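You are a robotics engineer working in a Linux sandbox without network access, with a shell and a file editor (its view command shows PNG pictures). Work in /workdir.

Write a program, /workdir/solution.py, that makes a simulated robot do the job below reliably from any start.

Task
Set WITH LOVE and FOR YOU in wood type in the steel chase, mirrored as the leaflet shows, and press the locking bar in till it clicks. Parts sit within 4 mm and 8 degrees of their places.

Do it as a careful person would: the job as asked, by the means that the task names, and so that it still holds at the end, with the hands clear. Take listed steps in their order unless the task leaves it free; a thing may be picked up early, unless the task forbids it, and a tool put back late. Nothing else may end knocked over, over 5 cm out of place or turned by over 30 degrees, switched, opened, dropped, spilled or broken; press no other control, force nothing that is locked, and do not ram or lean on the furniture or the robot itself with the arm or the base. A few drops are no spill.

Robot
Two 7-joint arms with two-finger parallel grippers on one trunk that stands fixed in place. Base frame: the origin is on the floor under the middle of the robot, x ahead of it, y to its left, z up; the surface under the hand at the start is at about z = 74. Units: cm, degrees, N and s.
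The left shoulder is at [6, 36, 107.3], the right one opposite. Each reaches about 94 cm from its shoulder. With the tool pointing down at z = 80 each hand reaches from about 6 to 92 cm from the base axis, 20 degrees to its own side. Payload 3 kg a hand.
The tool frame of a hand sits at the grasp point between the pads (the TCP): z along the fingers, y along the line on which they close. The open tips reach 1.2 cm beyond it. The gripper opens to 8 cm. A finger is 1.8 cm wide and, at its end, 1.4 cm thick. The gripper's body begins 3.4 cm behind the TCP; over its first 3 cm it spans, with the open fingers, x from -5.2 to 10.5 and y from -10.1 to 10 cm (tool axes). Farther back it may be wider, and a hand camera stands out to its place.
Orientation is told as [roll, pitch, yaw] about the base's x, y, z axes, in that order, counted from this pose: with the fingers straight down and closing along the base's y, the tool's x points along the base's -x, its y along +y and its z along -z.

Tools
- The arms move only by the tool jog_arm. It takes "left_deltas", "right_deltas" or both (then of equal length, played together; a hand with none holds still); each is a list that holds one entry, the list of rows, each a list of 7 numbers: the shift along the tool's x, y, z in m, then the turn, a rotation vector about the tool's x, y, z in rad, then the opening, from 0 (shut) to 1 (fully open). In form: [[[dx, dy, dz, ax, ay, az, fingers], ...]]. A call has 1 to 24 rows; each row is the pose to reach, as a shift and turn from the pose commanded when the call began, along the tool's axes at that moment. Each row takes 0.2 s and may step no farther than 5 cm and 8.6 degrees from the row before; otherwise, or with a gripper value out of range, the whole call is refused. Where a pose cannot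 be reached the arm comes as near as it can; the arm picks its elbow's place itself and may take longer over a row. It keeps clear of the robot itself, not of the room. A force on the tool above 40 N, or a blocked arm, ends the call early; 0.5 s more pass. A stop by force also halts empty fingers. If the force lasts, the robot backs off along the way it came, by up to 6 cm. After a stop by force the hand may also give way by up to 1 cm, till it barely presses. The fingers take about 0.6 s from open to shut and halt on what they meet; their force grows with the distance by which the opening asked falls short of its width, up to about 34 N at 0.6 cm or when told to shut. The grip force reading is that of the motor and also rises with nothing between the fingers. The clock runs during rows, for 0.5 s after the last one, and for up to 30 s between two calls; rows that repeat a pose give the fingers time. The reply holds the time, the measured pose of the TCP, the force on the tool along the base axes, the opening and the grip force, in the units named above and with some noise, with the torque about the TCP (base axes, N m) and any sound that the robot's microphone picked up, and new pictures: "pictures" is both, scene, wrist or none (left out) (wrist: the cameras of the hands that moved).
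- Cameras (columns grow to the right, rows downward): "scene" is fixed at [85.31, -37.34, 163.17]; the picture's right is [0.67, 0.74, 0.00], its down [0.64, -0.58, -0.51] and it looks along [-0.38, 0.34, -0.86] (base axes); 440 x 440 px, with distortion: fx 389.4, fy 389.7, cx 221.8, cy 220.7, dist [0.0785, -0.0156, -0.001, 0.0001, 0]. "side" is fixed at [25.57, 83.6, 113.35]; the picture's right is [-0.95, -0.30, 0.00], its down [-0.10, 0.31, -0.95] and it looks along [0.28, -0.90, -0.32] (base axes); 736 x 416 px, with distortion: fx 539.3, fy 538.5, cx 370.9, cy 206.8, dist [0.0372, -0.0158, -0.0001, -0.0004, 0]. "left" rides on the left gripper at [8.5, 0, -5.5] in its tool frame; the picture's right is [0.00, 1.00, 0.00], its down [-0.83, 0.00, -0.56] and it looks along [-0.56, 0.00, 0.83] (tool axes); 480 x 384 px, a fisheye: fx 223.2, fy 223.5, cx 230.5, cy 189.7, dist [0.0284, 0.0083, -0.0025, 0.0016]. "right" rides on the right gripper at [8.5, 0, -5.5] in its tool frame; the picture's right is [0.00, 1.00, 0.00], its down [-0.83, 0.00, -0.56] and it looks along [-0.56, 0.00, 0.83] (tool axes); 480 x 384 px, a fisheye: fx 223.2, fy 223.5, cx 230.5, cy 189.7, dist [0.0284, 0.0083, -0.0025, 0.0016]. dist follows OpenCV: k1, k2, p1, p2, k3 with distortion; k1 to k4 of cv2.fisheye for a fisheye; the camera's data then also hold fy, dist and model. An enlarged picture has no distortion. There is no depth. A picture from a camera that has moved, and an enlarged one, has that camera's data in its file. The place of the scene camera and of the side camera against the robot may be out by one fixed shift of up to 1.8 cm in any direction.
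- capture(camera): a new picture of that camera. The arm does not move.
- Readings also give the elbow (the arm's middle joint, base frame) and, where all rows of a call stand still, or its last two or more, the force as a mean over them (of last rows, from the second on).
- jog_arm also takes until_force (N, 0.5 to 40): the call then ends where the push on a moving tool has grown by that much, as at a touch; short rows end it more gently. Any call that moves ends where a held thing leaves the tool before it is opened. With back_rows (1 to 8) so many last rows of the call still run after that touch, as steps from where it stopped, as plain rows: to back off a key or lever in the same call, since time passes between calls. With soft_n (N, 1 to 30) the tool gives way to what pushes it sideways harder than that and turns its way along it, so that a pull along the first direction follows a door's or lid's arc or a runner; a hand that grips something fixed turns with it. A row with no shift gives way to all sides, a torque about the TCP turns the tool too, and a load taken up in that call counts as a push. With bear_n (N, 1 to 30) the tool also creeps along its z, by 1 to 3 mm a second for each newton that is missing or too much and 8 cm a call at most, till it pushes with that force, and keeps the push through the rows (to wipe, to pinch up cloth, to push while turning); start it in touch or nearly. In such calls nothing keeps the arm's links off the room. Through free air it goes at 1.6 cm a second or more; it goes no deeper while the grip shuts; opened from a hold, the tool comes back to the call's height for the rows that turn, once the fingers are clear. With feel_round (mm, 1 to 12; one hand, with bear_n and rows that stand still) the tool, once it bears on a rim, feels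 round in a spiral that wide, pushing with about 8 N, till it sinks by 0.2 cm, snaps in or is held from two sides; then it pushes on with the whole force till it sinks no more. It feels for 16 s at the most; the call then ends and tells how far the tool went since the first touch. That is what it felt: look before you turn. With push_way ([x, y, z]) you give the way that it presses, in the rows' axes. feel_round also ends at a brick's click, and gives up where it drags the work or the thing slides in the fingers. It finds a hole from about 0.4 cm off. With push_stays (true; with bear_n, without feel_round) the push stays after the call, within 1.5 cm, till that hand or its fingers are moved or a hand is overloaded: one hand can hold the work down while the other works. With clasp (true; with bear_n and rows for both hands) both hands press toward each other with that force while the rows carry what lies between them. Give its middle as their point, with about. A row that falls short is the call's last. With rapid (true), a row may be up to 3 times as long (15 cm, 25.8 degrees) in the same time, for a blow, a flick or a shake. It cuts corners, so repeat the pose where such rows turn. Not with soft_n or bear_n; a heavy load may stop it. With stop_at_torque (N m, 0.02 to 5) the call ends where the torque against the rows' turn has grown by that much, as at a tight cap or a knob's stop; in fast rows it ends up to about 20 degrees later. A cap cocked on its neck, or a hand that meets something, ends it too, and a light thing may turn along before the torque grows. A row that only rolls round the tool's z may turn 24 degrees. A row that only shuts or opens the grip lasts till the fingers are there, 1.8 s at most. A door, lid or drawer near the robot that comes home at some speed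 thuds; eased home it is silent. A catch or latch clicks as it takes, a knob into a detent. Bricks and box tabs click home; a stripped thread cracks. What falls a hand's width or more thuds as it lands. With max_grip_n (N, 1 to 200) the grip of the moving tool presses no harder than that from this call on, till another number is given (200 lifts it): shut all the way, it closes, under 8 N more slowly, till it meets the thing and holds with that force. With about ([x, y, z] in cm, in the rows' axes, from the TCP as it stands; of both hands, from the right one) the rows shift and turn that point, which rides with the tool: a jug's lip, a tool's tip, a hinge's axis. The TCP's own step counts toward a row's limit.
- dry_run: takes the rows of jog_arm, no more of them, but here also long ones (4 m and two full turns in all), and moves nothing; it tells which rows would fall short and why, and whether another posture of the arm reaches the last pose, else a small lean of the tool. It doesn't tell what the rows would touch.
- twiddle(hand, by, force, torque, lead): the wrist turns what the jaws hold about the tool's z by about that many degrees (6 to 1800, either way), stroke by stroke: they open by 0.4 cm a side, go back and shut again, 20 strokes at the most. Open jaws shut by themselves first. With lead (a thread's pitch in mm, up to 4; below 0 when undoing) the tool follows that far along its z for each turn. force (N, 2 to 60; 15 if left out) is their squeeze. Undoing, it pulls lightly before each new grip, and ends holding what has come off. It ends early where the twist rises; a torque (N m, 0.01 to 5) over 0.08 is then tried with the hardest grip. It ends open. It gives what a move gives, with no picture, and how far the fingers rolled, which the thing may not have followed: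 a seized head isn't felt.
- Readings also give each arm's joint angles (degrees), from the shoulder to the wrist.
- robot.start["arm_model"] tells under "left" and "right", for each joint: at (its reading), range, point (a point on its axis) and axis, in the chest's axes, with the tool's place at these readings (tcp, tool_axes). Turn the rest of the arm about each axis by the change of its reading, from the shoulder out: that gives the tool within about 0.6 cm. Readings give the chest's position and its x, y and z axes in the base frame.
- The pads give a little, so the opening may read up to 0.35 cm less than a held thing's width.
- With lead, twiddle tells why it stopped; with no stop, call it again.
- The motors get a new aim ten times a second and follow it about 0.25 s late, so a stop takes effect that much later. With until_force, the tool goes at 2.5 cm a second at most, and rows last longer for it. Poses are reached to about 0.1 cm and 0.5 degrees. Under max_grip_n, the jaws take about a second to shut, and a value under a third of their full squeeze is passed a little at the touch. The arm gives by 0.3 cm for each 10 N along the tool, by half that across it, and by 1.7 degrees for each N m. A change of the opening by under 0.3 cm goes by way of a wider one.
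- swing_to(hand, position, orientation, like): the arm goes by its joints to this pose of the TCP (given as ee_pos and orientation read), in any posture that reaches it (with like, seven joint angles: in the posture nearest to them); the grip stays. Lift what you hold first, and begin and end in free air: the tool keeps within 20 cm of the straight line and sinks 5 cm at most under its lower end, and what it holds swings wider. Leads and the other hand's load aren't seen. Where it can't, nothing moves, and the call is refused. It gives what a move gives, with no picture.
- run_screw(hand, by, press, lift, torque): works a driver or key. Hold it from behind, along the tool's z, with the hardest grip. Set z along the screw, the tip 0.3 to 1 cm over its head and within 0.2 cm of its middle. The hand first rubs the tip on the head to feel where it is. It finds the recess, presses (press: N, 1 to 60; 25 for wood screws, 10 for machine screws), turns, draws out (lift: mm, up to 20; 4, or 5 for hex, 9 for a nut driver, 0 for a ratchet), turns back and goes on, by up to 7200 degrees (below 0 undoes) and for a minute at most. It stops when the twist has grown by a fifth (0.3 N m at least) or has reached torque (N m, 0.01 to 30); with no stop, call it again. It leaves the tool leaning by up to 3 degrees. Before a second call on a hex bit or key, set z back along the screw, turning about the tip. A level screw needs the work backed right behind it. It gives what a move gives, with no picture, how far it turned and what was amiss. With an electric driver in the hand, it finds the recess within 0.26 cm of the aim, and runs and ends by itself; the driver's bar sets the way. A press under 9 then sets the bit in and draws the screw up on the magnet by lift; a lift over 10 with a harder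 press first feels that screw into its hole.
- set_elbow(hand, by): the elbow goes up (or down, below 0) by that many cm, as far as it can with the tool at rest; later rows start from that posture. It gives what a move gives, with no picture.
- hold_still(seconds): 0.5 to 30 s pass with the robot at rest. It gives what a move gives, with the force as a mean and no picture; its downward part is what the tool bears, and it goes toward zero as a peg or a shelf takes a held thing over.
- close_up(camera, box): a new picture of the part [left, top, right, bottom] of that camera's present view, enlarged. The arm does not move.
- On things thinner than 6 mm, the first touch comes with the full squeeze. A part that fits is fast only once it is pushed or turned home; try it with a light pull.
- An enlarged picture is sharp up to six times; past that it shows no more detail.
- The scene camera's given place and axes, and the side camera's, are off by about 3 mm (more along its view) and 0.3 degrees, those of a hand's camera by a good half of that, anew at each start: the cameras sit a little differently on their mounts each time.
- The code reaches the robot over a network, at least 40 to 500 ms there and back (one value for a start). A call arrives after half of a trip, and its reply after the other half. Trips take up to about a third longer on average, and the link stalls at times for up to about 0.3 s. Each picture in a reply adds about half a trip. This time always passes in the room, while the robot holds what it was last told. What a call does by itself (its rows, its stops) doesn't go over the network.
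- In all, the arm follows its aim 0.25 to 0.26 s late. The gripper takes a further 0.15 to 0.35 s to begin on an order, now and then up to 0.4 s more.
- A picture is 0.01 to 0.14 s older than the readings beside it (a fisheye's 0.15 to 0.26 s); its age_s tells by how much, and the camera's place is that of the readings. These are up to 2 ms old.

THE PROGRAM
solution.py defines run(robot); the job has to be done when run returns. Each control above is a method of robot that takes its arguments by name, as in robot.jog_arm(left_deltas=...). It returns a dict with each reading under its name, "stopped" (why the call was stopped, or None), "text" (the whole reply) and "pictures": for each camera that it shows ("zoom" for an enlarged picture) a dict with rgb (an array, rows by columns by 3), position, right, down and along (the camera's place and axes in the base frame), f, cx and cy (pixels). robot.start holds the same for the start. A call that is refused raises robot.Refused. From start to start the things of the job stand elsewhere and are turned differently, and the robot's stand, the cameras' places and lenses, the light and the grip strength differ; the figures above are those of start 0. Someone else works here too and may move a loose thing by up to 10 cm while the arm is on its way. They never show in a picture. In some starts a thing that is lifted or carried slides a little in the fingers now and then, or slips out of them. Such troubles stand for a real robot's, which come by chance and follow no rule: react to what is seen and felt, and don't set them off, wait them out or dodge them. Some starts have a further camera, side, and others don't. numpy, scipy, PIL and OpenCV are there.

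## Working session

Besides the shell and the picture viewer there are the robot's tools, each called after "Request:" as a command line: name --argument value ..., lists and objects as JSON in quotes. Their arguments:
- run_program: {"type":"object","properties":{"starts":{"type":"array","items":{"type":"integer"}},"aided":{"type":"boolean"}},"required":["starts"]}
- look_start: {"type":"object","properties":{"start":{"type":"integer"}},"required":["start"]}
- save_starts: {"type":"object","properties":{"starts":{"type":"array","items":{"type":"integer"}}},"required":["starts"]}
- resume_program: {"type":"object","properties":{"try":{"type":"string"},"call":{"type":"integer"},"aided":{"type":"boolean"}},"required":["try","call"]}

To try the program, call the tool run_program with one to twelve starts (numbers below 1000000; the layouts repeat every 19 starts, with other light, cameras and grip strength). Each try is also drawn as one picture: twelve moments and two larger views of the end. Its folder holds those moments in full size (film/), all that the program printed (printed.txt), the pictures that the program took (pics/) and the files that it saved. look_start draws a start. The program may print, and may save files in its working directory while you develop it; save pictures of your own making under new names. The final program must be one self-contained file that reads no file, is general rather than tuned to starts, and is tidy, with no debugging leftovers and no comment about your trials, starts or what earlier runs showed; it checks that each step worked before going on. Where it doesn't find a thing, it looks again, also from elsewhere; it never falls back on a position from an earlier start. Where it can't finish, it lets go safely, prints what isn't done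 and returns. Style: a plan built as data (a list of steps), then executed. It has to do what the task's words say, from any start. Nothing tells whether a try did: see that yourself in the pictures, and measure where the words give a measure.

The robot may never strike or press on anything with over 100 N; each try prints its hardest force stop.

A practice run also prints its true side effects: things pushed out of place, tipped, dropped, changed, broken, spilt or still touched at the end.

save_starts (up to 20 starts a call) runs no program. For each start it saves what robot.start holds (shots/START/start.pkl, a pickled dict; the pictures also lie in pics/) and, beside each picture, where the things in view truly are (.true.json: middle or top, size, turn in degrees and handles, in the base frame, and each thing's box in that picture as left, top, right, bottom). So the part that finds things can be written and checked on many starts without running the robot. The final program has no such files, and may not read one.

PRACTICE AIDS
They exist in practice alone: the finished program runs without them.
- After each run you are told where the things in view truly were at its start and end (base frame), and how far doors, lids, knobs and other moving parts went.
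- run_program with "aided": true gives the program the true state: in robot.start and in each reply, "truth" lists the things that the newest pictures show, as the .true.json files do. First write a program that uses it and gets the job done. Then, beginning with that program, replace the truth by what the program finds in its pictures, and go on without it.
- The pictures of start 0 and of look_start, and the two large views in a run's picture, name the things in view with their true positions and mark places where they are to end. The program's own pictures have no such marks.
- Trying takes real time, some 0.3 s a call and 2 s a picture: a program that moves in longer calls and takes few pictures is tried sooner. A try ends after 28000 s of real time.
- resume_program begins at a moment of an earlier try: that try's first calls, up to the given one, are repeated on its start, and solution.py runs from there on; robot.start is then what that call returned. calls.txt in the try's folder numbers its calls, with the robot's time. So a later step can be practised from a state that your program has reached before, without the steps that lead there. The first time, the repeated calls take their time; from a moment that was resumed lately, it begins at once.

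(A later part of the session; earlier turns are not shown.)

```bash
cd /workdir; cat src/h_hand.py src/i_bench.py
```

```text
# ---------------------------------------------------------------- a hand

class OutOfReach(Trouble):
    """An arm fell short of a pose."""


@functools.cache
def hand_points(opening):
    """Points on the outside of the fingers and, with some margin, of the rest of the hand."""
    points = []
    for side, up in itertools.product((1, -1), (0, 0.5, 1.0, 1.6, 2.4, 3.4, 4.6)):
        half, thickness = FINGER_WIDTH / 2 + 0.04 * up, FINGER_THICKNESS + 0.1 + 0.25 * up
        points += [(half * a, side * (opening / 2 + thickness * b), TIP - up)
                   for a, b in itertools.product(np.linspace(-1, 1, 5), np.linspace(0, 1, 4))
                   if up == 0 or abs(a) == 1 or b in (0, 1)]
    palm = [(3.6, -9.5), (3.6, -7.5), (3.6, -5.5), (3.2, -4.3), (2.5, -3.1), (0.8, -3.1),
            (-0.8, -3.1), (-2.5, -3.1), (-3.5, -4.3), (-4.5, -5.3), (-5.4, -6.3), (-5.7, -7.8),
            (-5.8, -9.5)]
    points += [(x, y, z) for x, z in palm for y in np.linspace(-10.6, 10.6, 15)]
    points += itertools.product((5.5, 7.2, 8.9, 10.3), (-2.6, -0.9, 0.9, 2.6), (-4.4, -7.5))
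    points += [(6 * np.cos(a), 6 * np.sin(a), z) for z in (-11.5, -13.5, -16, -20, -25, -30)
               for a in np.linspace(0, 2 * np.pi, 20, endpoint=False)]
    return np.array(points, float)


class Hand:
    def __init__(self, robot, name):
        self.robot, self.name = robot, name
        self.side = 1 if name == 'left' else -1
        self.shoulder = np.add(robot.start['chest position'],
                               robot.start['arm_model'][name]['point'][0])
        self.park = Pose(self.shoulder + (31, 16 * self.side, -4), tool_axes(0))
        self.heard = None                              # the last sound of a catch
        self.read(robot.start)
        self.usual_joints = self.joints
        self.aim = self.pose                           # the pose last commanded
        self.opening = min(self.width, FULL_OPENING)   # the opening last commanded
        self.load = None                               # what it holds, posed in the tool's frame
        self.origin = None                             # where the load lay
        self.awkward = []                              # poses that it has lately fallen short of
        self.is_fresh = False                          # parked, with the arm in its usual posture
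        self.lens = robot.start['pictures'][name]
        self.eye = Eye(self.pose.inverse() @ camera_pose(self.lens))

    def read(self, reply):
        axes = Rotation.from_euler('xyz', reply[f'{self.name}_orientation'], degrees=True)
        self.pose = Pose(np.array(reply[f'{self.name}_ee_pos'], float), axes.as_matrix() @ DOWNWARD)
        self.width = reply[f'{self.name}_gripper_width']
        self.force = np.array(reply[f'{self.name}_wrist_force'])
        self.joints = reply[f'{self.name}_joint angles']
        self.heard = (re.findall('click|snap|pop', reply.get('heard', '')) or [self.heard])[-1]

    def held(self):
        """The load, posed in the room."""
        return replace(self.load, pose=self.pose @ self.load.pose)

    def easy_yaw(self, point):
        """The yaw at which the wrist's last joint is in the middle of its range."""
        return heading(point - self.shoulder) - 45 * self.side

    def twist(self, pose):
        return wrap(heading(pose.R[:, 1]) - 90 - self.easy_yaw(pose.p))

    def may_reach(self, pose):
        """Whether a pose is roughly within the range of the arm and of the wrist's last joint."""
        stretch = np.linalg.norm(pose.backed(WRIST).p - self.shoulder)
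        known_bad = any(np.linalg.norm(pose.p - bad.p) < HOVER + 1
                        and angle_between(pose.R, bad.R) < 20 for bad in self.awkward)
        return abs(self.twist(pose)) < 155 and REACH[0] < stretch < REACH[1] and not known_bad

    def path(self, start, goals, step=4.5, turn_step=8.2):
        """Poses from a start through goals: round the shoulder, turning as the wrist allows."""
        poses = []
        for ends in itertools.pairwise([start, *goals]):
            yaws = [self.easy_yaw(end.p) + self.twist(end) for end in ends]
            way = np.linspace(*(np.r_[end.p, yaw, np.degrees(to_rotvec(tool_axes(yaw).T @ end.R))]
                                for end, yaw in zip(ends, yaws)))
            outward = way[:, :2] - self.shoulder[:2]
            radii = np.linalg.norm(outward, axis=1, keepdims=True)
            way[:, :2] += outward * np.maximum(min(36, *radii[[0, -1], 0]) / radii - 1, 0)
            steps = np.diff(way, axis=0).reshape(-1, 7) / np.repeat([step, turn_step], [3, 4])
            rows = np.r_[0, np.maximum(*(np.linalg.norm(part, axis=1)
                                         for part in (steps[:, :3], steps[:, 3:]))).cumsum()]
            marks = np.linspace(0, rows[-1], int(rows[-1]) + 2)[1:]
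            poses += [Pose(at[:3], tool_axes(at[3]) @ from_rotvec(np.radians(at[4:])))
                      for at in np.transpose([np.interp(marks, rows, part) for part in way.T])]
        return poses

    def deltas(self, poses):
        steps = (self.aim.inverse() @ pose for pose in poses)
        return {f'{self.name}_deltas': [[
            [*(step.p / 100).tolist(), *to_rotvec(step.R).tolist(), self.opening / FULL_OPENING]
            for step in steps]]}

    def try_out(self, goals):
        """What the robot says to going from where the hand is through these poses."""
        poses = self.path(self.aim, goals, step=15, turn_step=45)
        return self.robot.dry_run(**self.deltas(poses[:24]))['text']

    def can_follow(self, goals):
        return 'fall short' not in self.try_out(goals)

    def jog(self, poses, **options):
        """Runs rows through these poses. Tells whether they were stopped."""
        for first in range(0, len(poses), 20):
            reply = self.robot.jog_arm(**self.deltas(poses[first:first + 20]), **options)
            self.read(reply)
            self.is_fresh = False
            self.aim = poses[first:first + 20][-1]
            short = 'out of reach' in reply['text']
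            if reply['stopped'] or short or 'bear_n' in options:
                self.aim = self.pose.shifted(-self.pose.R @ (GIVE * (self.force @ self.pose.R)))
            if reply['stopped'] and self.load:
                self.jog_still(1)
            if self.load and self.width < 0.6:
                lost, self.load = self.load, None
                raise Trouble(f'the {lost.sort} slipped out of the fingers')
            if short:
                self.awkward.append(poses[-1])
                raise OutOfReach(f'the {self.name} arm does not reach where it was sent')
            if reply['stopped']:
                return True
        return False

    def jog_still(self, rows):
        self.read(self.robot.jog_arm(**self.deltas([self.aim] * rows)))

    def move(self, *goals, step=4.5):
        """Goes through free air, with a short halt at each goal."""
        poses = []
        for start, goal in itertools.pairwise([self.aim, *goals]):
            poses += self.path(start, [goal], step) + [goal]
        began = self.aim
        if self.jog(poses) or np.linalg.norm(self.force) > 15:
            back = began.p - self.pose.p
            back /= max(1, np.linalg.norm(back) / 2)
            self.jog(self.path(self.aim, [self.pose.shifted(back)]))
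            raise Trouble(f'the {self.name} hand met something on its way')
        off = np.linalg.norm(self.pose.p - self.aim.p)
        if np.linalg.norm(self.force) < 3:  # the readings tell where the commands really point
            error, share = self.aim.inverse() @ self.pose, 0.4 if off < 0.2 else 0.9
            self.aim = self.aim @ Pose(error.p * share, from_rotvec(to_rotvec(error.R) * share))
        return off

    def settle(self, goal, tolerance=0.07):
        for _ in range(3):
            if self.move(goal, step=2.0) < tolerance and angle_between(self.pose.R, goal.R) < 0.3:
                break

    def feel(self, *goals, force=3.0, step=0.25):
        """Goes slowly and stops at a touch. Tells whether it touched."""
        return self.jog(self.path(self.aim, goals, step, 2.0), until_force=force)

    def is_contorted(self, degrees=75):
        """Whether the elbow or the wrist has rolled so far from its usual posture."""
        return not self.is_fresh and max(abs(self.joints[2]), abs(self.joints[4])) > degrees

    def swing_to_park(self):
        """Asks up to three times, since the robot does not always find the way at once."""
        for _ in range(3):
            with contextlib.suppress(self.robot.Refused):
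                self.read(self.robot.swing_to(hand=self.name, position=self.park.p.tolist(),
                                              orientation=[0, 0, 0], like=self.usual_joints))
                self.aim, self.is_fresh = self.pose, True
                return

    def set_opening(self, opening):
        self.opening = float(np.clip(opening, 0, FULL_OPENING))
        self.jog_still(1)

    def expected_view(self, pose):
        """The geometry of the picture that the camera would take with the tool at a pose."""
        return View(self.lens, self.eye, self.width, pose @ self.eye.mount)

    def capture(self):
        reply = self.robot.capture(camera=self.name)
        return View(reply['pictures'][self.name], self.eye, self.width)

    def zoom_box(self, points):
        """The square of the picture that holds these points, as far as it shows them."""
        view = self.expected_view(self.pose)
        pixels = view.project(points).clip(0, view.size)
        side = np.clip(np.ptp(pixels, axis=0).max(), 80, view.size)
        low = np.clip((pixels.min(0) + pixels.max(0) - side) / 2, 0, view.size - side)
        return np.r_[low, low + side].astype(int)

    def zoom(self, points):
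        reply = self.robot.close_up(camera=self.name, box=self.zoom_box(points).tolist())
        return View(reply['pictures']['zoom'], self.eye, self.width)


# ---------------------------------------------------------------- what is known of the bench

@dataclass
class Bench:
    chase: Pose
    leaflet: Slab
    mat: Slab = None
    table: Slab = None
    things: list = field(default_factory=list)  # the blocks and bars that have been made out
    lumps: list = field(default_factory=list)   # wood that hasn't

    def fixtures(self):
        table = Slab(self.chase @ Pose(-UP * (TABLE_BELOW + 5)), np.array([90, 90, 5.0]))
        return [table, *chase_walls(self.chase), *filter(None, [self.mat])]

    def others(self, thing):
        return [other for other in self.things if other is not thing]

    def in_chase(self):
        """The things that lie in or on the chase."""
        return [thing for thing in self.things if np.all(
            np.abs(self.chase.into(thing.pose.p))[:2] < CHASE_INSIDE + CHASE_WALL + 0.4)]

    def move_chase(self, chase):
        """Takes note that the chase has moved, with what is in it."""
        for thing in self.in_chase():
            thing.pose = chase @ self.chase.inverse() @ thing.pose
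        self.chase = chase

    def floor(self, points):
        """The height of the chase's bed, the mat or the table, whichever is under each point."""
        in_chase = np.all(np.abs(self.chase.into(points))[..., :2] < CHASE_INSIDE, axis=-1)
        on_mat = np.all(np.abs(self.mat.pose.into(points))[..., :2] < self.mat.half[:2], axis=-1)
        below = np.select([in_chase, on_mat], [CHASE_DEPTH, MAT_BELOW], TABLE_BELOW)
        return self.chase.p[2] - below

    def room(self, points, but=None, most=2.0):
        """How near points come to anything but one thing, counted up to most."""
        least = min(most, box_distance(points, self.leaflet.pose, self.leaflet.half).min())
        low = points[points[:, 2] < self.chase.p[2] + 3 + most]
        if len(low):
            middle, radius = (low.min(0) + low.max(0)) / 2, np.linalg.norm(np.ptp(low, axis=0)) / 2
            for thing in self.fixtures() + self.others(but) + self.lumps:
                for pose, half in thing.boxes():
                    if np.linalg.norm(pose.p - middle) < radius + np.linalg.norm(half) + least:
                        least = min(least, box_distance(low, pose, half).min())
        return least

    def grid(self, centre=None, half=(25, 58)):
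        """Points a little over the floor, round a centre or all over the work area."""
        centre = self.chase.out((-2, 0, 0)) if centre is None else centre
        grid = level_grid(centre[:2], half, 0, 0.25)
        grid[..., 2] = (self.floor(grid) if self.mat else self.chase.p[2] - MAT_BELOW) + 0.6
        return grid

    def is_seated(self, thing):
        """Whether a thing is a block that stands on the bed of the chase."""
        at = self.chase.into(thing.pose.p)
        return (thing.sort in SORTS and np.all(np.abs(at[:2]) < CHASE_INSIDE)
                and thing.pose.R[2, 2] > 0.98 and at[2] - thing.half[2] < -0.1)

    def prior(self, thing):
        """Where a thing lies flat its height is that of the floor; else it is about as it was."""
        pose, slopes = thing.pose, np.abs(thing.pose.R[2])
        height = thing.half[slopes.argmax()]
        floor = self.floor(pose.out(box_corners(0.7 * thing.half))).max()
        if self.is_seated(thing):
            flat = Pose(np.r_[pose.p[:2], self.chase.p[2] - CHASE_DEPTH + height],
                        least_turn(pose.R[:, 2], UP) @ pose.R)
            return near(flat, (0.3, 0.15, 0.005), (0.1, 0.1, 2), self.chase.R)
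        if slopes @ thing.half < height + 0.2 and abs(pose.p[2] - height - floor) < 0.25:
            return resting(floor, 0.005)
        if thing.sort in BARS:
            return near(pose, (0.5, 0.5, 0.1), (2, 1, 4), turn('z', heading(pose.R[:, 0])))
        return near(pose, (0.3, 0.3, 0.08), (1, 2, 4))

    def isolate(self, views, thing):
        """What close views show of a block, without what hides it or adjoins it.

        Of a block in the chase only the top counts, since its sides are in deep shade."""
        if thing.sort in BARS:
            return views
        part, others = Cutout(views[0], thing.pose.p, 3.0), self.others(thing)
        if self.is_seated(thing):
            top = Slab(thing.pose.raised(thing.half[2]), thing.half * (1, 1.15, 0))
            part.usable &= part.cover([top], 0) > 0
            return [part]
        toward = unit((part.pose.p - thing.pose.p) * (1, 1, 0))
        probes = thing.pose.p + np.outer((0.2, -0.2), toward)
        nearer = [other for other in others + chase_walls(self.chase)[:4]
                  if np.subtract(*box_distance(probes, *other.boxes()[0])) < 0.1]
        own = cv2.erode(part.cover([thing], 0), np.ones((7, 7)))
        part.usable &= (part.cover(nearer) == 0) & (part.cover(others) <= own)
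        return [part]

    def measure(self, thing, views):
        """Brings a thing's pose up to date from close views. Tells whether they show it."""
        was, tries = thing.pose, [(thing.most_misfit, thing.pose)]
        shifts, reaches = (0,), (0.7, 0.5, 0.3, 0.15, 0.1)
        if self.is_seated(thing):
            shifts, reaches = (0, 0.5, -0.5, 1, -1, 1.5), (0.4, 0.3, 0.15, 0.1)
        for shift in shifts if views else ():
            thing.pose = was.shifted(self.chase.R[:, 0] * shift)
            thing.pose = thing.fitted(self.isolate(views, thing), reaches, self.prior(thing)).pose
            tries.append((thing.misfit(self.isolate(views, thing)) + 0.02 * abs(shift), thing.pose))
        misfit, thing.pose = min(tries, key=lambda pair: pair[0])
        return misfit < thing.most_misfit

    def shown(self, view, points):
        """Whether these points are over the table and a view shows them, clear of the leaflet."""
        sheet, half = self.leaflet.pose, self.leaflet.half
        lens, ends = sheet.into(view.pose.p), sheet.into(points)
        share = (lens[2] - half[2]) / np.maximum(lens[2] - ends[..., 2:], 1e-6)
        crossing = np.abs(lens + share * (ends - lens))[..., :2]
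        hidden = (share[..., 0] < 1) & np.all(crossing < half[:2] + 1, axis=-1)
        if self.table:  # with a margin at its sides, where other furniture may adjoin
            inward = points + self.chase.R[:, 0] * 3.5
            hidden |= box_distance(inward, self.table.pose, self.table.half) > -3
        return view.shows(points) & ~hidden

    def forget_missing(self, view):
        """Forgets the things that a picture shows to be gone from where they were."""
        for thing in set(self.things) - set(self.in_chase()):
            corners = thing.pose.out(box_corners(thing.half))
            if self.shown(view, corners).all() and view.sharpness(thing.pose.p) > 6.5:
                own = (view.cover([thing], 0) > 0) & (view.cover(self.others(thing), 0) == 0)
                if own.sum() > 60 and view.map(thing.material)[own].mean() < 0.2:
                    self.things.remove(thing)

    def strange_wood(self, view):
        """Patches of wood in a picture that belong to nothing known, as points in the room."""
        grid = self.grid()
        wood = view.map('wood') * (1 - view.cover(self.things))
        mask = morph((view.sample(wood, grid) > 0.5) & self.shown(view, grid), cv2.MORPH_CLOSE, 5)
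        return [part for part in patches(morph(mask, cv2.MORPH_OPEN, 3), grid) if len(part) > 20]

    def lowest_pose(self, bar, roll):
        """How a bar comes to rest where it is: flat, or draped over the edge of the mat."""
        flat = Pose(bar.pose.p * (1, 1, 0), turn('z', heading(bar.pose.R[:, 0])))
        under = level_grid((0, 0), bar.half[:2] - 0.4, 1, 0.1).reshape(-1, 3)
        *slopes, height = linprog(UP, -under, -self.floor(flat.out(under)), bounds=(None, None)).x
        normal = flat.R @ unit(UP - (*slopes, 0))
        return Pose(flat.p + UP * (height + bar.half[1 if roll else 2]),
                    least_turn(UP, normal) @ flat.R @ turn('x', roll))

    def laid(self, bar, roll, views):
        """A bar fitted to these views with this roll: on the floor, or propped on something."""
        for reaches in ((1.0, 0.7), (0.5, 0.3), (0.3, 0.2)):
            pose = self.lowest_pose(bar, roll)
            axes = pose.R @ turn('x', -roll)
            bar = Bar(bar.sort, pose).fitted(views, reaches,
                                             near(pose, (2, 2, 0.01), (0.2, 0.1, 10), axes))
        propped = bar.fitted(views, (1.0, 0.7, 0.5, 0.3, 0.2),
                             near(bar.pose, (2, 2, 1), (0.2, 5, 10), axes))
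        is_higher = propped.pose.p[2] > bar.pose.p[2] + 0.3
        return propped if is_higher and propped.misfit(views) < bar.misfit(views) else bar

    def add_bars(self, views):
        for sort in BARS.keys() - {thing.sort for thing in self.things}:
            grid = self.grid()
            bar = spot_bar(sort, views, grid) or spot_bar(sort, views, grid + UP * BODY_HEIGHT)
            if not bar:
                continue
            bar = self.laid(bar, 0, views)
            roll = bar.roll_shown(views) if sort == LOCKING_BAR else 0
            self.things.append(self.laid(bar, roll, views) if roll else bar)

    def add_blocks(self, wide, sharp, grid):
        """Adds the new blocks that stand on a grid. What can't be made out is kept as a lump."""
        shown = np.array([self.shown(view, grid) for view in wide])
        untried, failed = np.ones(grid.shape[:2]), []
        while True:
            votes = block_votes(wide, grid, shown, self.things) * untried
            if votes.max() < 0.2:
                break
            seed = grid[np.unravel_index(votes.argmax(), votes.shape)] - UP * 0.6
            untried *= np.linalg.norm((grid - seed)[..., :2], axis=-1) > 1.3
            if not self.add_block(sharp, seed):
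                failed.append(seed)
        for seed in failed:
            if self.room(seed[None] + UP) > 0.5 and not self.add_block(sharp, seed):
                self.lumps.append(Slab(Pose(seed + UP * 1.4), np.array([1.5, 1.5, 1.4])))

    def add_rider(self, views):
        """Adds a block that lies on top of the type: only there do the views agree so high up."""
        top = self.chase.p[2] - CHASE_DEPTH + BODY_HEIGHT + RELIEF
        grid = level_grid(self.chase.p[:2], CHASE_INSIDE, top + 2, 0.1)
        shares = [seen_share(views, grid, lambda view: view.sample(view.map(material), grid))
                  for material in ('wood', 'face')]
        votes = cv2.GaussianBlur(np.max(shares, axis=0) ** 4, (0, 0), 6)
        seeds = grid[votes > max(0.25, 0.8 * votes.max())] - 2 * UP
        for seed in seeds[::len(seeds) // 5 + 1]:
            if self.add_block(views, seed):
                self.things[-1].is_studied = True
                return

    def add_block(self, views, seed):
        parts = cutouts(views, seed + UP, self.things)
        block = identify(parts, seed)
        if not block or np.any(np.abs(block.pose.p - seed - UP * 1.3) > (2.5, 2.5, 1.6)):
            return False
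        if any(box_distance(block.pose.p, *thing.boxes()[0]) < 0.2 for thing in self.things):
            return False
        self.things.append(block.fitted(parts, (0.15, 0.1), self.prior(block)))
        return True
```

```bash
cd /workdir; cat src/j_ways.py src/k_work.py
```

```text
# ---------------------------------------------------------------- ways to take hold and put down

@dataclass
class Carry:
    hand: Hand
    thing: object
    hold: Pose       # the tool in the thing's frame, as it lies
    load: Pose       # the thing in the tool's frame, once the fingers have shut
    target: Pose     # where the thing goes
    opening: float = FULL_OPENING
    aside: object = 0.0  # how far beside the target it is first brought

    @property
    def take(self):
        return self.thing.pose @ self.hold

    @property
    def leave(self):
        return self.target @ self.load.inverse()

    def stops(self):
        """The poses that the hand has to reach, in their order."""
        hover, over = away(self.take, HOVER), self.leave.raised(HOVER - 1.5)
        return [hover, self.take, hover, over.shifted(self.aside), over, self.leave]


def look_alikes(thing):
    """The turns of a thing's own frame after which it looks the same."""
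    flips = [np.eye(3), turn('z', 180), turn('x', 180), turn('y', 180)]
    return flips[:4 if thing.sort == SPACE else 2 if thing.sort in (*BARS, 'I', 'O') else 1]


def axes_closing_along(direction, lean=0.0):
    """The tool as upright as this closing direction allows, then leaned."""
    down = unit(direction * direction[2] - UP)
    return np.stack([np.cross(direction, down), direction, down], axis=1) @ turn('y', lean)


def away(tool, by):
    """A tool pose lifted in the plane of its pads."""
    return tool.shifted(-axes_closing_along(tool.R[:, 1])[:, 2] * by)


def width_along(thing, closing):
    """How wide a thing is for fingers that close along a direction of its own frame."""
    return KNOB_WIDTH if thing.sort == LOCKING_BAR else 2 * np.abs(closing) @ thing.half


def fit_fingers(bench, carry, slack=0.0):
    """Finds an opening with which the hand gets to its hold. Tells whether there is one."""
    take, thing = carry.take, carry.thing
    width = width_along(thing, carry.hold.R[:, 1])
    if abs(take.R[2, 1]) > 0.55 or width > FULL_OPENING - 2 or not carry.hand.may_reach(take):
        return False
    if box_distance(take.out(hand_points(round(width + 0.4, 1))), thing.pose, thing.half).min() < 0:
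        return False
    for margin, wanted in ((1.6, 0.15), (1.0, 0.15), (0.6, 0.1), (0.45, 0.05)):
        points = hand_points(round(width + margin, 1))
        if all(bench.room(away(take, by).out(points), thing) > wanted - slack + 0.05 * by
               for by in (0, 1, 2.5, HOVER)):
            carry.opening = width + margin
            return True
    return False


def setting_carries(bench, hands, thing, step):
    """The carries that take a thing straight to its place in the chase, the best first."""
    targets = step.places(bench.chase, thing)
    for hand, (along, high, yaw), target in itertools.product(hands, step.holds(), targets):
        leave = bench.chase @ Pose(np.array([step.x, step.y, high - CHASE_DEPTH]) + along,
                                   tool_axes(yaw))
        carry = Carry(hand, thing, target.inverse() @ leave, leave.inverse() @ target, target,
                      aside=bench.chase.R[:, 0] * step.aside)
        if carry.take.R[2, 2] < -0.8 and hand.may_reach(leave) and fit_fingers(bench, carry):
            yield carry


def ways_to_draw(bench, hands, bar, step):
    """Sideways shifts of a bar, over a free and level floor, after which it can be taken."""
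    rest = replace(bench, things=bench.others(bar))
    for far, side in itertools.product((2, 3.5), (1, -1)):
        strip = level_grid((0, side * (bar.half[1] + far / 2)), (bar.half[0], far / 2), 0, 0.5)
        swept, way = bar.pose.out(strip.reshape(-1, 3)), bar.pose.R[:, 1] * side * far
        on_table = box_distance(swept, bench.table.pose, bench.table.half).max() < -1
        drawn = replace(bar, pose=bar.pose.shifted(way))
        if on_table and np.ptp(bench.floor(swept)) == 0 and rest.room(swept) > 0.3:
            if any(setting_carries(rest, hands, drawn, step)):
                yield way


def free_spots(bench, thing):
    """Points of the mat with room round them, the best first."""
    spots = bench.mat.pose.out(level_grid((0, 0), bench.mat.half[:2] - 3, bench.mat.half[2], 1.5))
    spots = spots.reshape(-1, 3)
    room = np.min([box_distance(spots + UP * 0.5, *box)
                   for other in chase_walls(bench.chase) + bench.others(thing) + bench.lumps
                   for box in other.boxes()], axis=0)
    room = np.minimum(room, box_distance(spots, bench.leaflet.pose, bench.leaflet.half) - 9)
    score = np.minimum(room, 5.5) - 0.05 * np.linalg.norm(spots - thing.pose.p, axis=1)
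    return spots[[k for k in np.argsort(-score)[:60:4] if room[k] > 2.5]]


def free_holds(thing, flip):
    """Holds on a thing as cost, closing direction, and the leans to take it and to leave it."""
    axes = thing.pose.R
    directions = [(0.0, axes[:, k] * sign) for k in range(3) for sign in (1, -1)]
    if flip:
        leans = [(-35, 50), (-30, 50), (-25, 50), (-20, 50), (-35, 40), (-15, 55)]
        options = [(abs(abs(a - b) - 82) / 10, a, b)
                   for pair in leans for a, b in (pair, pair[::-1])]
    else:
        options = [(abs(lean) / 15, lean, lean) for lean in (0, -15, 15, -30, 30, 45)]
        for yaw in range(0, 360, 10):
            direction = turn('z', yaw)[:, 0]
            askew = np.degrees(np.arccos(min(1, direction @ nearest_axis(axes, direction))))
            directions.append((1 + askew / 6, direction))
    if thing.sort == LOCKING_BAR:
        directions = directions[:2]
    holds = [(cost + more, direction, *leans) for cost, direction in directions
             for more, *leans in options if abs(direction[2]) < 0.55]
    return sorted(holds, key=lambda hold: hold[0])


def staging_carries(bench, hands, thing, flip):
    """The carries that take a thing to a free spot; with flip they turn its face upward."""
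    grip = UP * KNOB_MIDDLE * (thing.sort == LOCKING_BAR)
    repeats = 0 if flip else thing.stagings  # each of them tries another spot and heading
    spots = np.roll(free_spots(bench, thing), -repeats, axis=0)
    for (_, closing, first, last), hand in itertools.product(free_holds(thing, flip), hands):
        squared = least_turn(nearest_axis(thing.pose.R, closing), closing) @ thing.pose.R
        take_axes = axes_closing_along(closing, first)
        in_hand = take_axes.T @ squared
        tipped = tool_axes(0, last) @ in_hand
        righting = least_turn(nearest_axis(tipped, UP), UP)
        rise = (righting @ tipped)[2, 2]
        if flip and (abs(rise) if thing.sort == SPACE else rise) < squared[2, 2] + 0.5:
            continue
        if not flip:
            tipped = righting @ tipped
        for back in (0.5, 0.8, 1.1, 1.35, np.abs(in_hand[2]) @ thing.half + TIP - 0.55)[:5 - flip]:
            take = Pose(thing.pose.out(grip), take_axes).backed(back)
            load = Pose(UP * back - in_hand @ grip, in_hand)
            carry = Carry(hand, thing, thing.pose.inverse() @ take, load, None)
            if fit_fingers(bench, carry) and fit_landing(bench, carry, tipped, spots, 70 * repeats):
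                yield carry
                break


def fit_landing(bench, carry, axes, spots, ahead=0):
    """Finds a spot and a yaw at which to put a thing down. Tells whether there are any."""
    hand, height = carry.hand, np.abs(axes[2]) @ carry.thing.half
    points = hand_points(round(carry.opening + 0.6, 1))
    spine = np.linspace(-1, 1, 15)[:, None] * (carry.thing.half[0], 0, 0)
    yaws = sorted(range(0, 360, 20), key=lambda yaw: abs(wrap(heading(axes[:, 1]) + yaw - ahead)))
    for spot, yaw in itertools.product(spots, yaws):
        carry.target = Pose(spot + UP * height, turn('z', yaw) @ axes)
        leave = carry.leave
        if leave.out(points)[:, 2].min() < spot[2] + 0.2:
            return False
        easy = abs(hand.twist(leave)) < 120 and hand.may_reach(leave.shifted((-4, 0, 4)))
        if easy and all(bench.room(part, carry.thing) > wanted for part, wanted in (
                (leave.out(points), 0.19), (leave.out(points[points[:, 2] < -1]), 0.5),
                (carry.target.out(spine) * (1, 1, 0) + UP * (spot[2] + 2), 1.95))):
            return True
    return False


# ---------------------------------------------------------------- getting about and looking

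class Looker:
    """Moves the hands safely and keeps the knowledge of the bench up to date."""

    def __init__(self, robot):
        self.left, self.right = self.hands = Hand(robot, 'left'), Hand(robot, 'right')
        self.bench = None

    def hands_for(self, point):
        """Both hands, the one that has the point at the easier distance first."""
        return sorted(self.hands, key=lambda hand: abs(np.linalg.norm(point - hand.shoulder) - 55))

    def room(self, hand, pose):
        points = hand_points(round(max(hand.width, hand.opening), 1))
        if hand.load:
            points = np.vstack([points, hand.load.pose.out(box_corners(hand.load.half))])
        return self.bench.room(pose.out(points))

    def routes(self, hand, goal):
        """Ways to a pose: straight, higher up and further in, and by the chase's corners."""
        start = hand.aim
        yield [goal]
        for back, height in itertools.product((0, 5, 10, 20), (8, 14)):
            level = self.bench.chase.p[2] + height
            rise, fall = (end.raised(max(0, level - end.p[2])) for end in (start, goal))
            inward = self.bench.chase.R @ (-back, 0, 0)
            yield [rise.shifted(inward), fall.shifted(inward), goal]
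            yield [rise, rise.shifted(inward), fall.shifted(inward), fall, goal]
        straight, corners = [start, *hand.path(start, [goal])], []
        for point in self.bench.chase.out(box_corners(np.r_[CHASE_INSIDE + 4, 0])[::2]):
            point[2] = max(start.p[2], goal.p[2])
            nearest = min(straight, key=lambda pose: np.linalg.norm(pose.p - point))
            corners.append(Pose(point, nearest.R))
        corners = list(filter(hand.may_reach, corners))
        detours = [[*way, goal] for count in (1, 2)
                   for way in itertools.permutations(corners, count)]
        yield from sorted(detours, key=lambda way: len(hand.path(start, way, 2.0)))

    def passes_over_type(self, hand, route):
        """Whether the load would be carried over the blocks in the chase."""
        blocks = [thing.pose.p for thing in self.bench.in_chase() if thing.sort in SORTS]
        if not (hand.load and blocks):
            return False
        track = np.array([pose.out(hand.load.pose.p) for pose in hand.path(hand.aim, route, 2.0)])
        gaps = np.linalg.norm((track[:, None] - blocks)[..., :2], axis=-1).min(axis=1)
        return gaps.min() < min(gaps[0], gaps[-1], 3.5) - 0.8

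    def travel(self, hand, goal):
        """Takes a hand to a pose, clear of everything."""
        wanted = min(1.5, self.room(hand, hand.aim), self.room(hand, goal)) - 0.1
        free, spare = itertools.tee(
            route for route in self.routes(hand, goal)
            if all(self.room(hand, pose) > wanted for pose in hand.path(hand.aim, route, 2.5)))
        good = (route for route in free if not self.passes_over_type(hand, route)
                and (len(route) == 1 or hand.can_follow(route)))
        route = next(itertools.chain(good, spare), None)
        if not route:
            raise Trouble(f'the {hand.name} hand has no free way')
        hand.move(*route)

    def park(self, hand):
        """Takes a hand out of the way, and its arm back to the usual posture."""
        try:
            if np.linalg.norm(hand.aim.p - hand.park.p) > 2:
                self.travel(hand, hand.park)
            if hand.is_contorted(32):
                hand.swing_to_park()
        except OutOfReach:
            for shift in ((-3, 0, 6), (0, 0, 6), (-3, 0, 0)) * 3:
                if self.bench.room(hand.aim.out(hand_points(FULL_OPENING)), most=12) < 12:
                    with contextlib.suppress(OutOfReach):
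                        hand.move(hand.aim.shifted(shift))
            hand.swing_to_park()

    def make_ready(self, hand):
        """Gives a hand the bench to itself."""
        for each in self.hands:
            if each is not hand or each.is_contorted() and not each.load:
                self.park(each)

    def reaches(self, hand, goals):
        """Whether a hand can go through these poses, if need be by way of its park."""
        self.make_ready(hand)
        verdict = hand.try_out(goals)
        if 'another posture' in verdict and not hand.is_fresh:
            self.park(hand)
            hand.swing_to_park()
            verdict = hand.try_out(goals)
        return 'fall short' not in verdict

    def stand_at(self, hand, poses):
        """Takes a hand to the first of these poses that is free. Tells whether one was."""
        free = (pose for pose in poses if hand.may_reach(pose) and self.room(hand, pose) > 1.5)
        for pose in itertools.islice(free, 6):
            if self.reaches(hand, [pose]):
                self.travel(hand, pose)
                return True
        return False

    def stand_by_chase(self, hand, offset, yaw, lean=0):
        """Stands at an offset from the chase, mirrored for the right hand, or further back."""
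        x, y, z = offset
        return self.stand_at(hand, (self.bench.chase @ Pose(
            np.array([x - back, y * hand.side, z]), tool_axes(-hand.side * yaw, lean))
            for back in (0, 3, 6, 10)))

    def find_fixtures(self):
        """Finds the chase and the leaflet from well in front of them."""
        hand, views, chase = self.right, [], None
        self.left.move(self.left.park)
        for y, height in ((20, -6), (48, -6), (34, 2), (6, -2)):
            hand.move(Pose(hand.shoulder + (32, y, height), tool_axes(0, -33)))
            views.append(hand.capture())
            chase = chase or spot_chase(views[-1], TABLE_HEIGHT + TABLE_BELOW)
            if chase and len(views) > 1:
                hand.eye.tint = mat_colour(views[0], chase)
                leaflet = find_leaflet(views, chase)
                if leaflet:
                    self.bench = Bench(chase, leaflet)
                    return
        raise Trouble('the chase and the leaflet were not found')

    def chase_views(self, hand):
        """Views of the chase from all round."""
        bench, views = self.bench, []
        corners = box_corners(np.r_[CHASE_INSIDE + CHASE_WALL + 1, 0])
        hand.opening = FULL_OPENING
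        for station in CHASE_STATIONS:
            if self.stand_by_chase(hand, *station):
                if not views:
                    view = hand.capture()
                    if not bench.mat or not shows_chase(view, bench.chase, bench.things):
                        bench.move_chase(spot_chase(view, bench.chase.p[2]) or bench.chase)
                    if not bench.mat:
                        hand.eye.tint = mat_colour(view, bench.chase)
                views.append(hand.zoom(bench.chase.out(corners)))
        if not views:
            raise Trouble('the chase is out of sight')
        return views

    def measure_chase(self):
        """Measures the empty chase with both hands, and with it how their cameras really sit."""
        bench = self.bench
        views = self.chase_views(self.right) + self.chase_views(self.left)
        bench.chase = align_chase(views, bench.chase, [])
        rim = self.touch_bed(self.left) + CHASE_DEPTH
        seen, error = fit_chase(views, bench.chase.raised(rim - bench.chase.p[2]), [], True)
        if error >= CHASE_ERROR:
            raise Trouble('the chase could not be measured')
        bench.chase = seen

    def check_chase(self):
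        """Finds out whether the chase has moved, and where to. Gives the views of it."""
        bench, was = self.bench, self.bench.chase
        views = self.chase_views(self.right) + self.chase_views(self.left)
        aligned = align_chase(views, bench.chase, bench.things)
        for start in [was, aligned] if bench.in_chase() else [aligned]:
            bench.move_chase(start)
            seen, error = fit_chase(views, start, bench.things)
            has_moved = np.linalg.norm(seen.p - was.p) > 0.1 or angle_between(seen.R, was.R) > 0.3
            if error < CHASE_ERROR and not has_moved:
                break
        bench.move_chase(seen if error < CHASE_ERROR and has_moved else was)
        return views

    def touch_bed(self, hand):
        """The height of the chase's bed, as felt by the shut fingers."""
        over = self.bench.chase @ Pose(UP * (TIP + 3), tool_axes(-90 * hand.side))
        hand.opening = 0
        self.travel(hand, over)
        if not hand.feel(over.raised(-6), step=0.12):
            raise Trouble('the bed of the chase was not felt')
        hand.jog([hand.aim] * 4, bear_n=2)
        height = hand.pose.p[2] - TIP
        hand.move(over)
        return height

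    def zoom_on_strangers(self, hand, view):
        """Enlarged pictures of the unknown wood on the hand's side of the table."""
        def span(points):
            return np.ptp(view.project(points), axis=0).max()

        groups = []
        for part in self.bench.strange_wood(view):
            if self.bench.chase.into(part)[:, 1].mean() * hand.side < -3:
                continue
            around = part.mean(axis=0) + box_corners(np.r_[np.ptp(part, axis=0)[:2] / 2 + 0.7, 1.3])
            group = min(groups, key=lambda group: span(np.vstack([*group, around])), default=None)
            if group and span(np.vstack([*group, around])) < 110:
                group.append(around)
            else:
                groups.append([around])
        return [hand.zoom(np.vstack(group)) for group in groups]

    def survey(self):
        """Looks over the whole table, and closely at whatever is new on it."""
        bench, wide, sharp = self.bench, [], []
        for hand in sorted(self.hands, key=lambda hand: -np.linalg.norm(hand.aim.p - hand.park.p)):
            hand.opening = FULL_OPENING
            for offset, yaw in SURVEY_STATIONS:
                if self.stand_by_chase(hand, offset, yaw):
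                    wide.append(hand.capture())
                    bench.forget_missing(wide[-1])
                    sharp += self.zoom_on_strangers(hand, wide[-1])
        if not bench.mat:
            bench.mat, bench.table = find_mat_and_table(wide, bench.chase)
        bench.lumps, known = [], list(bench.things)
        bench.add_bars(wide)
        bench.add_blocks(wide, sharp, bench.grid())
        doubtful = [thing for thing in bench.things if thing not in known and thing.sort not in BARS
                    and (thing.rivals or thing.pose.R[2, 2] < 0.99 or thing in bench.in_chase())]
        for thing in sorted(doubtful + bench.lumps, key=lambda thing: thing.pose.p[1]):
            if thing in bench.things + bench.lumps:
                self.study(thing)

    def study(self, thing):
        """Looks at a block from four sides and makes it out anew. Gives what it found there."""
        bench, point = self.bench, thing.pose.p
        hand, views = self.hands_for(point)[0], []
        hand.opening = FULL_OPENING
        for side in sorted((-128, -43, 43, 128), reverse=hand.twist(hand.aim) > 0):
            poses = (Pose(point, tool_axes(hand.easy_yaw(point) + side + aside)) @ Pose(offset)
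                     for offset, aside in itertools.product(STUDY_OFFSETS, (0, 20, -20)))
            if self.stand_at(hand, poses):
                views.append(hand.zoom(point + box_corners(np.array([3.8, 3.8, 1.5]))))
        if len(views) < 2:
            return []
        bench.things = bench.others(thing)
        known = len(bench.things)
        bench.lumps = [lump for lump in bench.lumps if np.linalg.norm(lump.pose.p - point) > 2]
        bench.add_blocks(views, views, bench.grid(point, (2.5, 2.5)))
        for block in bench.things[known:]:
            block.is_studied = True
        return bench.things[known:]

    def close_views(self, hand, thing):
        """Enlarged pictures of a thing from where the hand is."""
        if thing.sort not in BARS:
            return [hand.zoom(thing.pose.out(box_corners(thing.half + 1.2)))]
        parts = thing.pose.out(np.outer((-1, 0, 1), (thing.half[0] - 2, 0, 0)))
        return [hand.zoom(part + box_corners(np.array([2.8, 2.8, 1.0])))
                for part in parts[hand.expected_view(hand.pose).shows(parts)]]

    def confirm(self, hand, thing):
        """Measures a thing again from close by. Tells whether it is what it was taken for."""
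        views = self.close_views(hand, thing)
        if not self.bench.measure(thing, views):
            self.bench.things.remove(thing)
            raise Trouble(f'the {thing.sort} is not where it was')
        if thing.sort in BARS or thing.is_studied or self.bench.is_seated(thing):
            return True
        return not thing.is_misread(self.bench.isolate(views, thing))

    def inspect_form(self):
        """Measures every block in the chase again, and forgets those that aren't to be seen."""
        bench = self.bench
        due = [thing for thing in bench.in_chase() if thing.sort in SORTS] or bench.in_chase()
        hand = self.hands_for(bench.chase.p)[0]
        hand.opening = FULL_OPENING
        for (x, aside, yaw), y in itertools.product(PROOF_STATIONS, (-6, 0, 6)):
            close = [thing for thing in due if abs(bench.chase.into(thing.pose.p)[1] - y) < 3.5]
            if close and self.stand_by_chase(hand, (x, y * hand.side + aside, 9), yaw):
                due = [thing for thing in due if thing not in close
                       or not bench.measure(thing, self.close_views(hand, thing))]
        bench.things = [thing for thing in bench.things if thing not in due]

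    def look_in_hand(self, hand):
        """Measures how the load sits between the pads."""
        held = hand.held()
        views = self.bench.isolate(self.close_views(hand, held), held)
        play, reaches = 0.25, (0.4, 0.2, 0.1, 0.1)
        leeway = (0.3, 0.02, 0.05), (0.1, 1, 0.3 if held.sort == SPACING_BAR else 0.1)
        if held.sort == LOCKING_BAR:  # its round knob may turn, and slide a good way, in the hold
            play, reaches, leeway = 0.7, (0.8, 0.6, *reaches), ((0.3, 0.05, 0.3), (0.2, 1, 5))
        found = views and held.fitted(views, reaches, near(held.pose, *leeway, hand.pose.R))
        if (not found or found.misfit(views) > held.most_misfit
                or np.linalg.norm(found.pose.p - held.pose.p) > play):
            raise Trouble(f'the {held.sort} has slid in the fingers')
        hand.load.pose = hand.pose.inverse() @ found.pose
```

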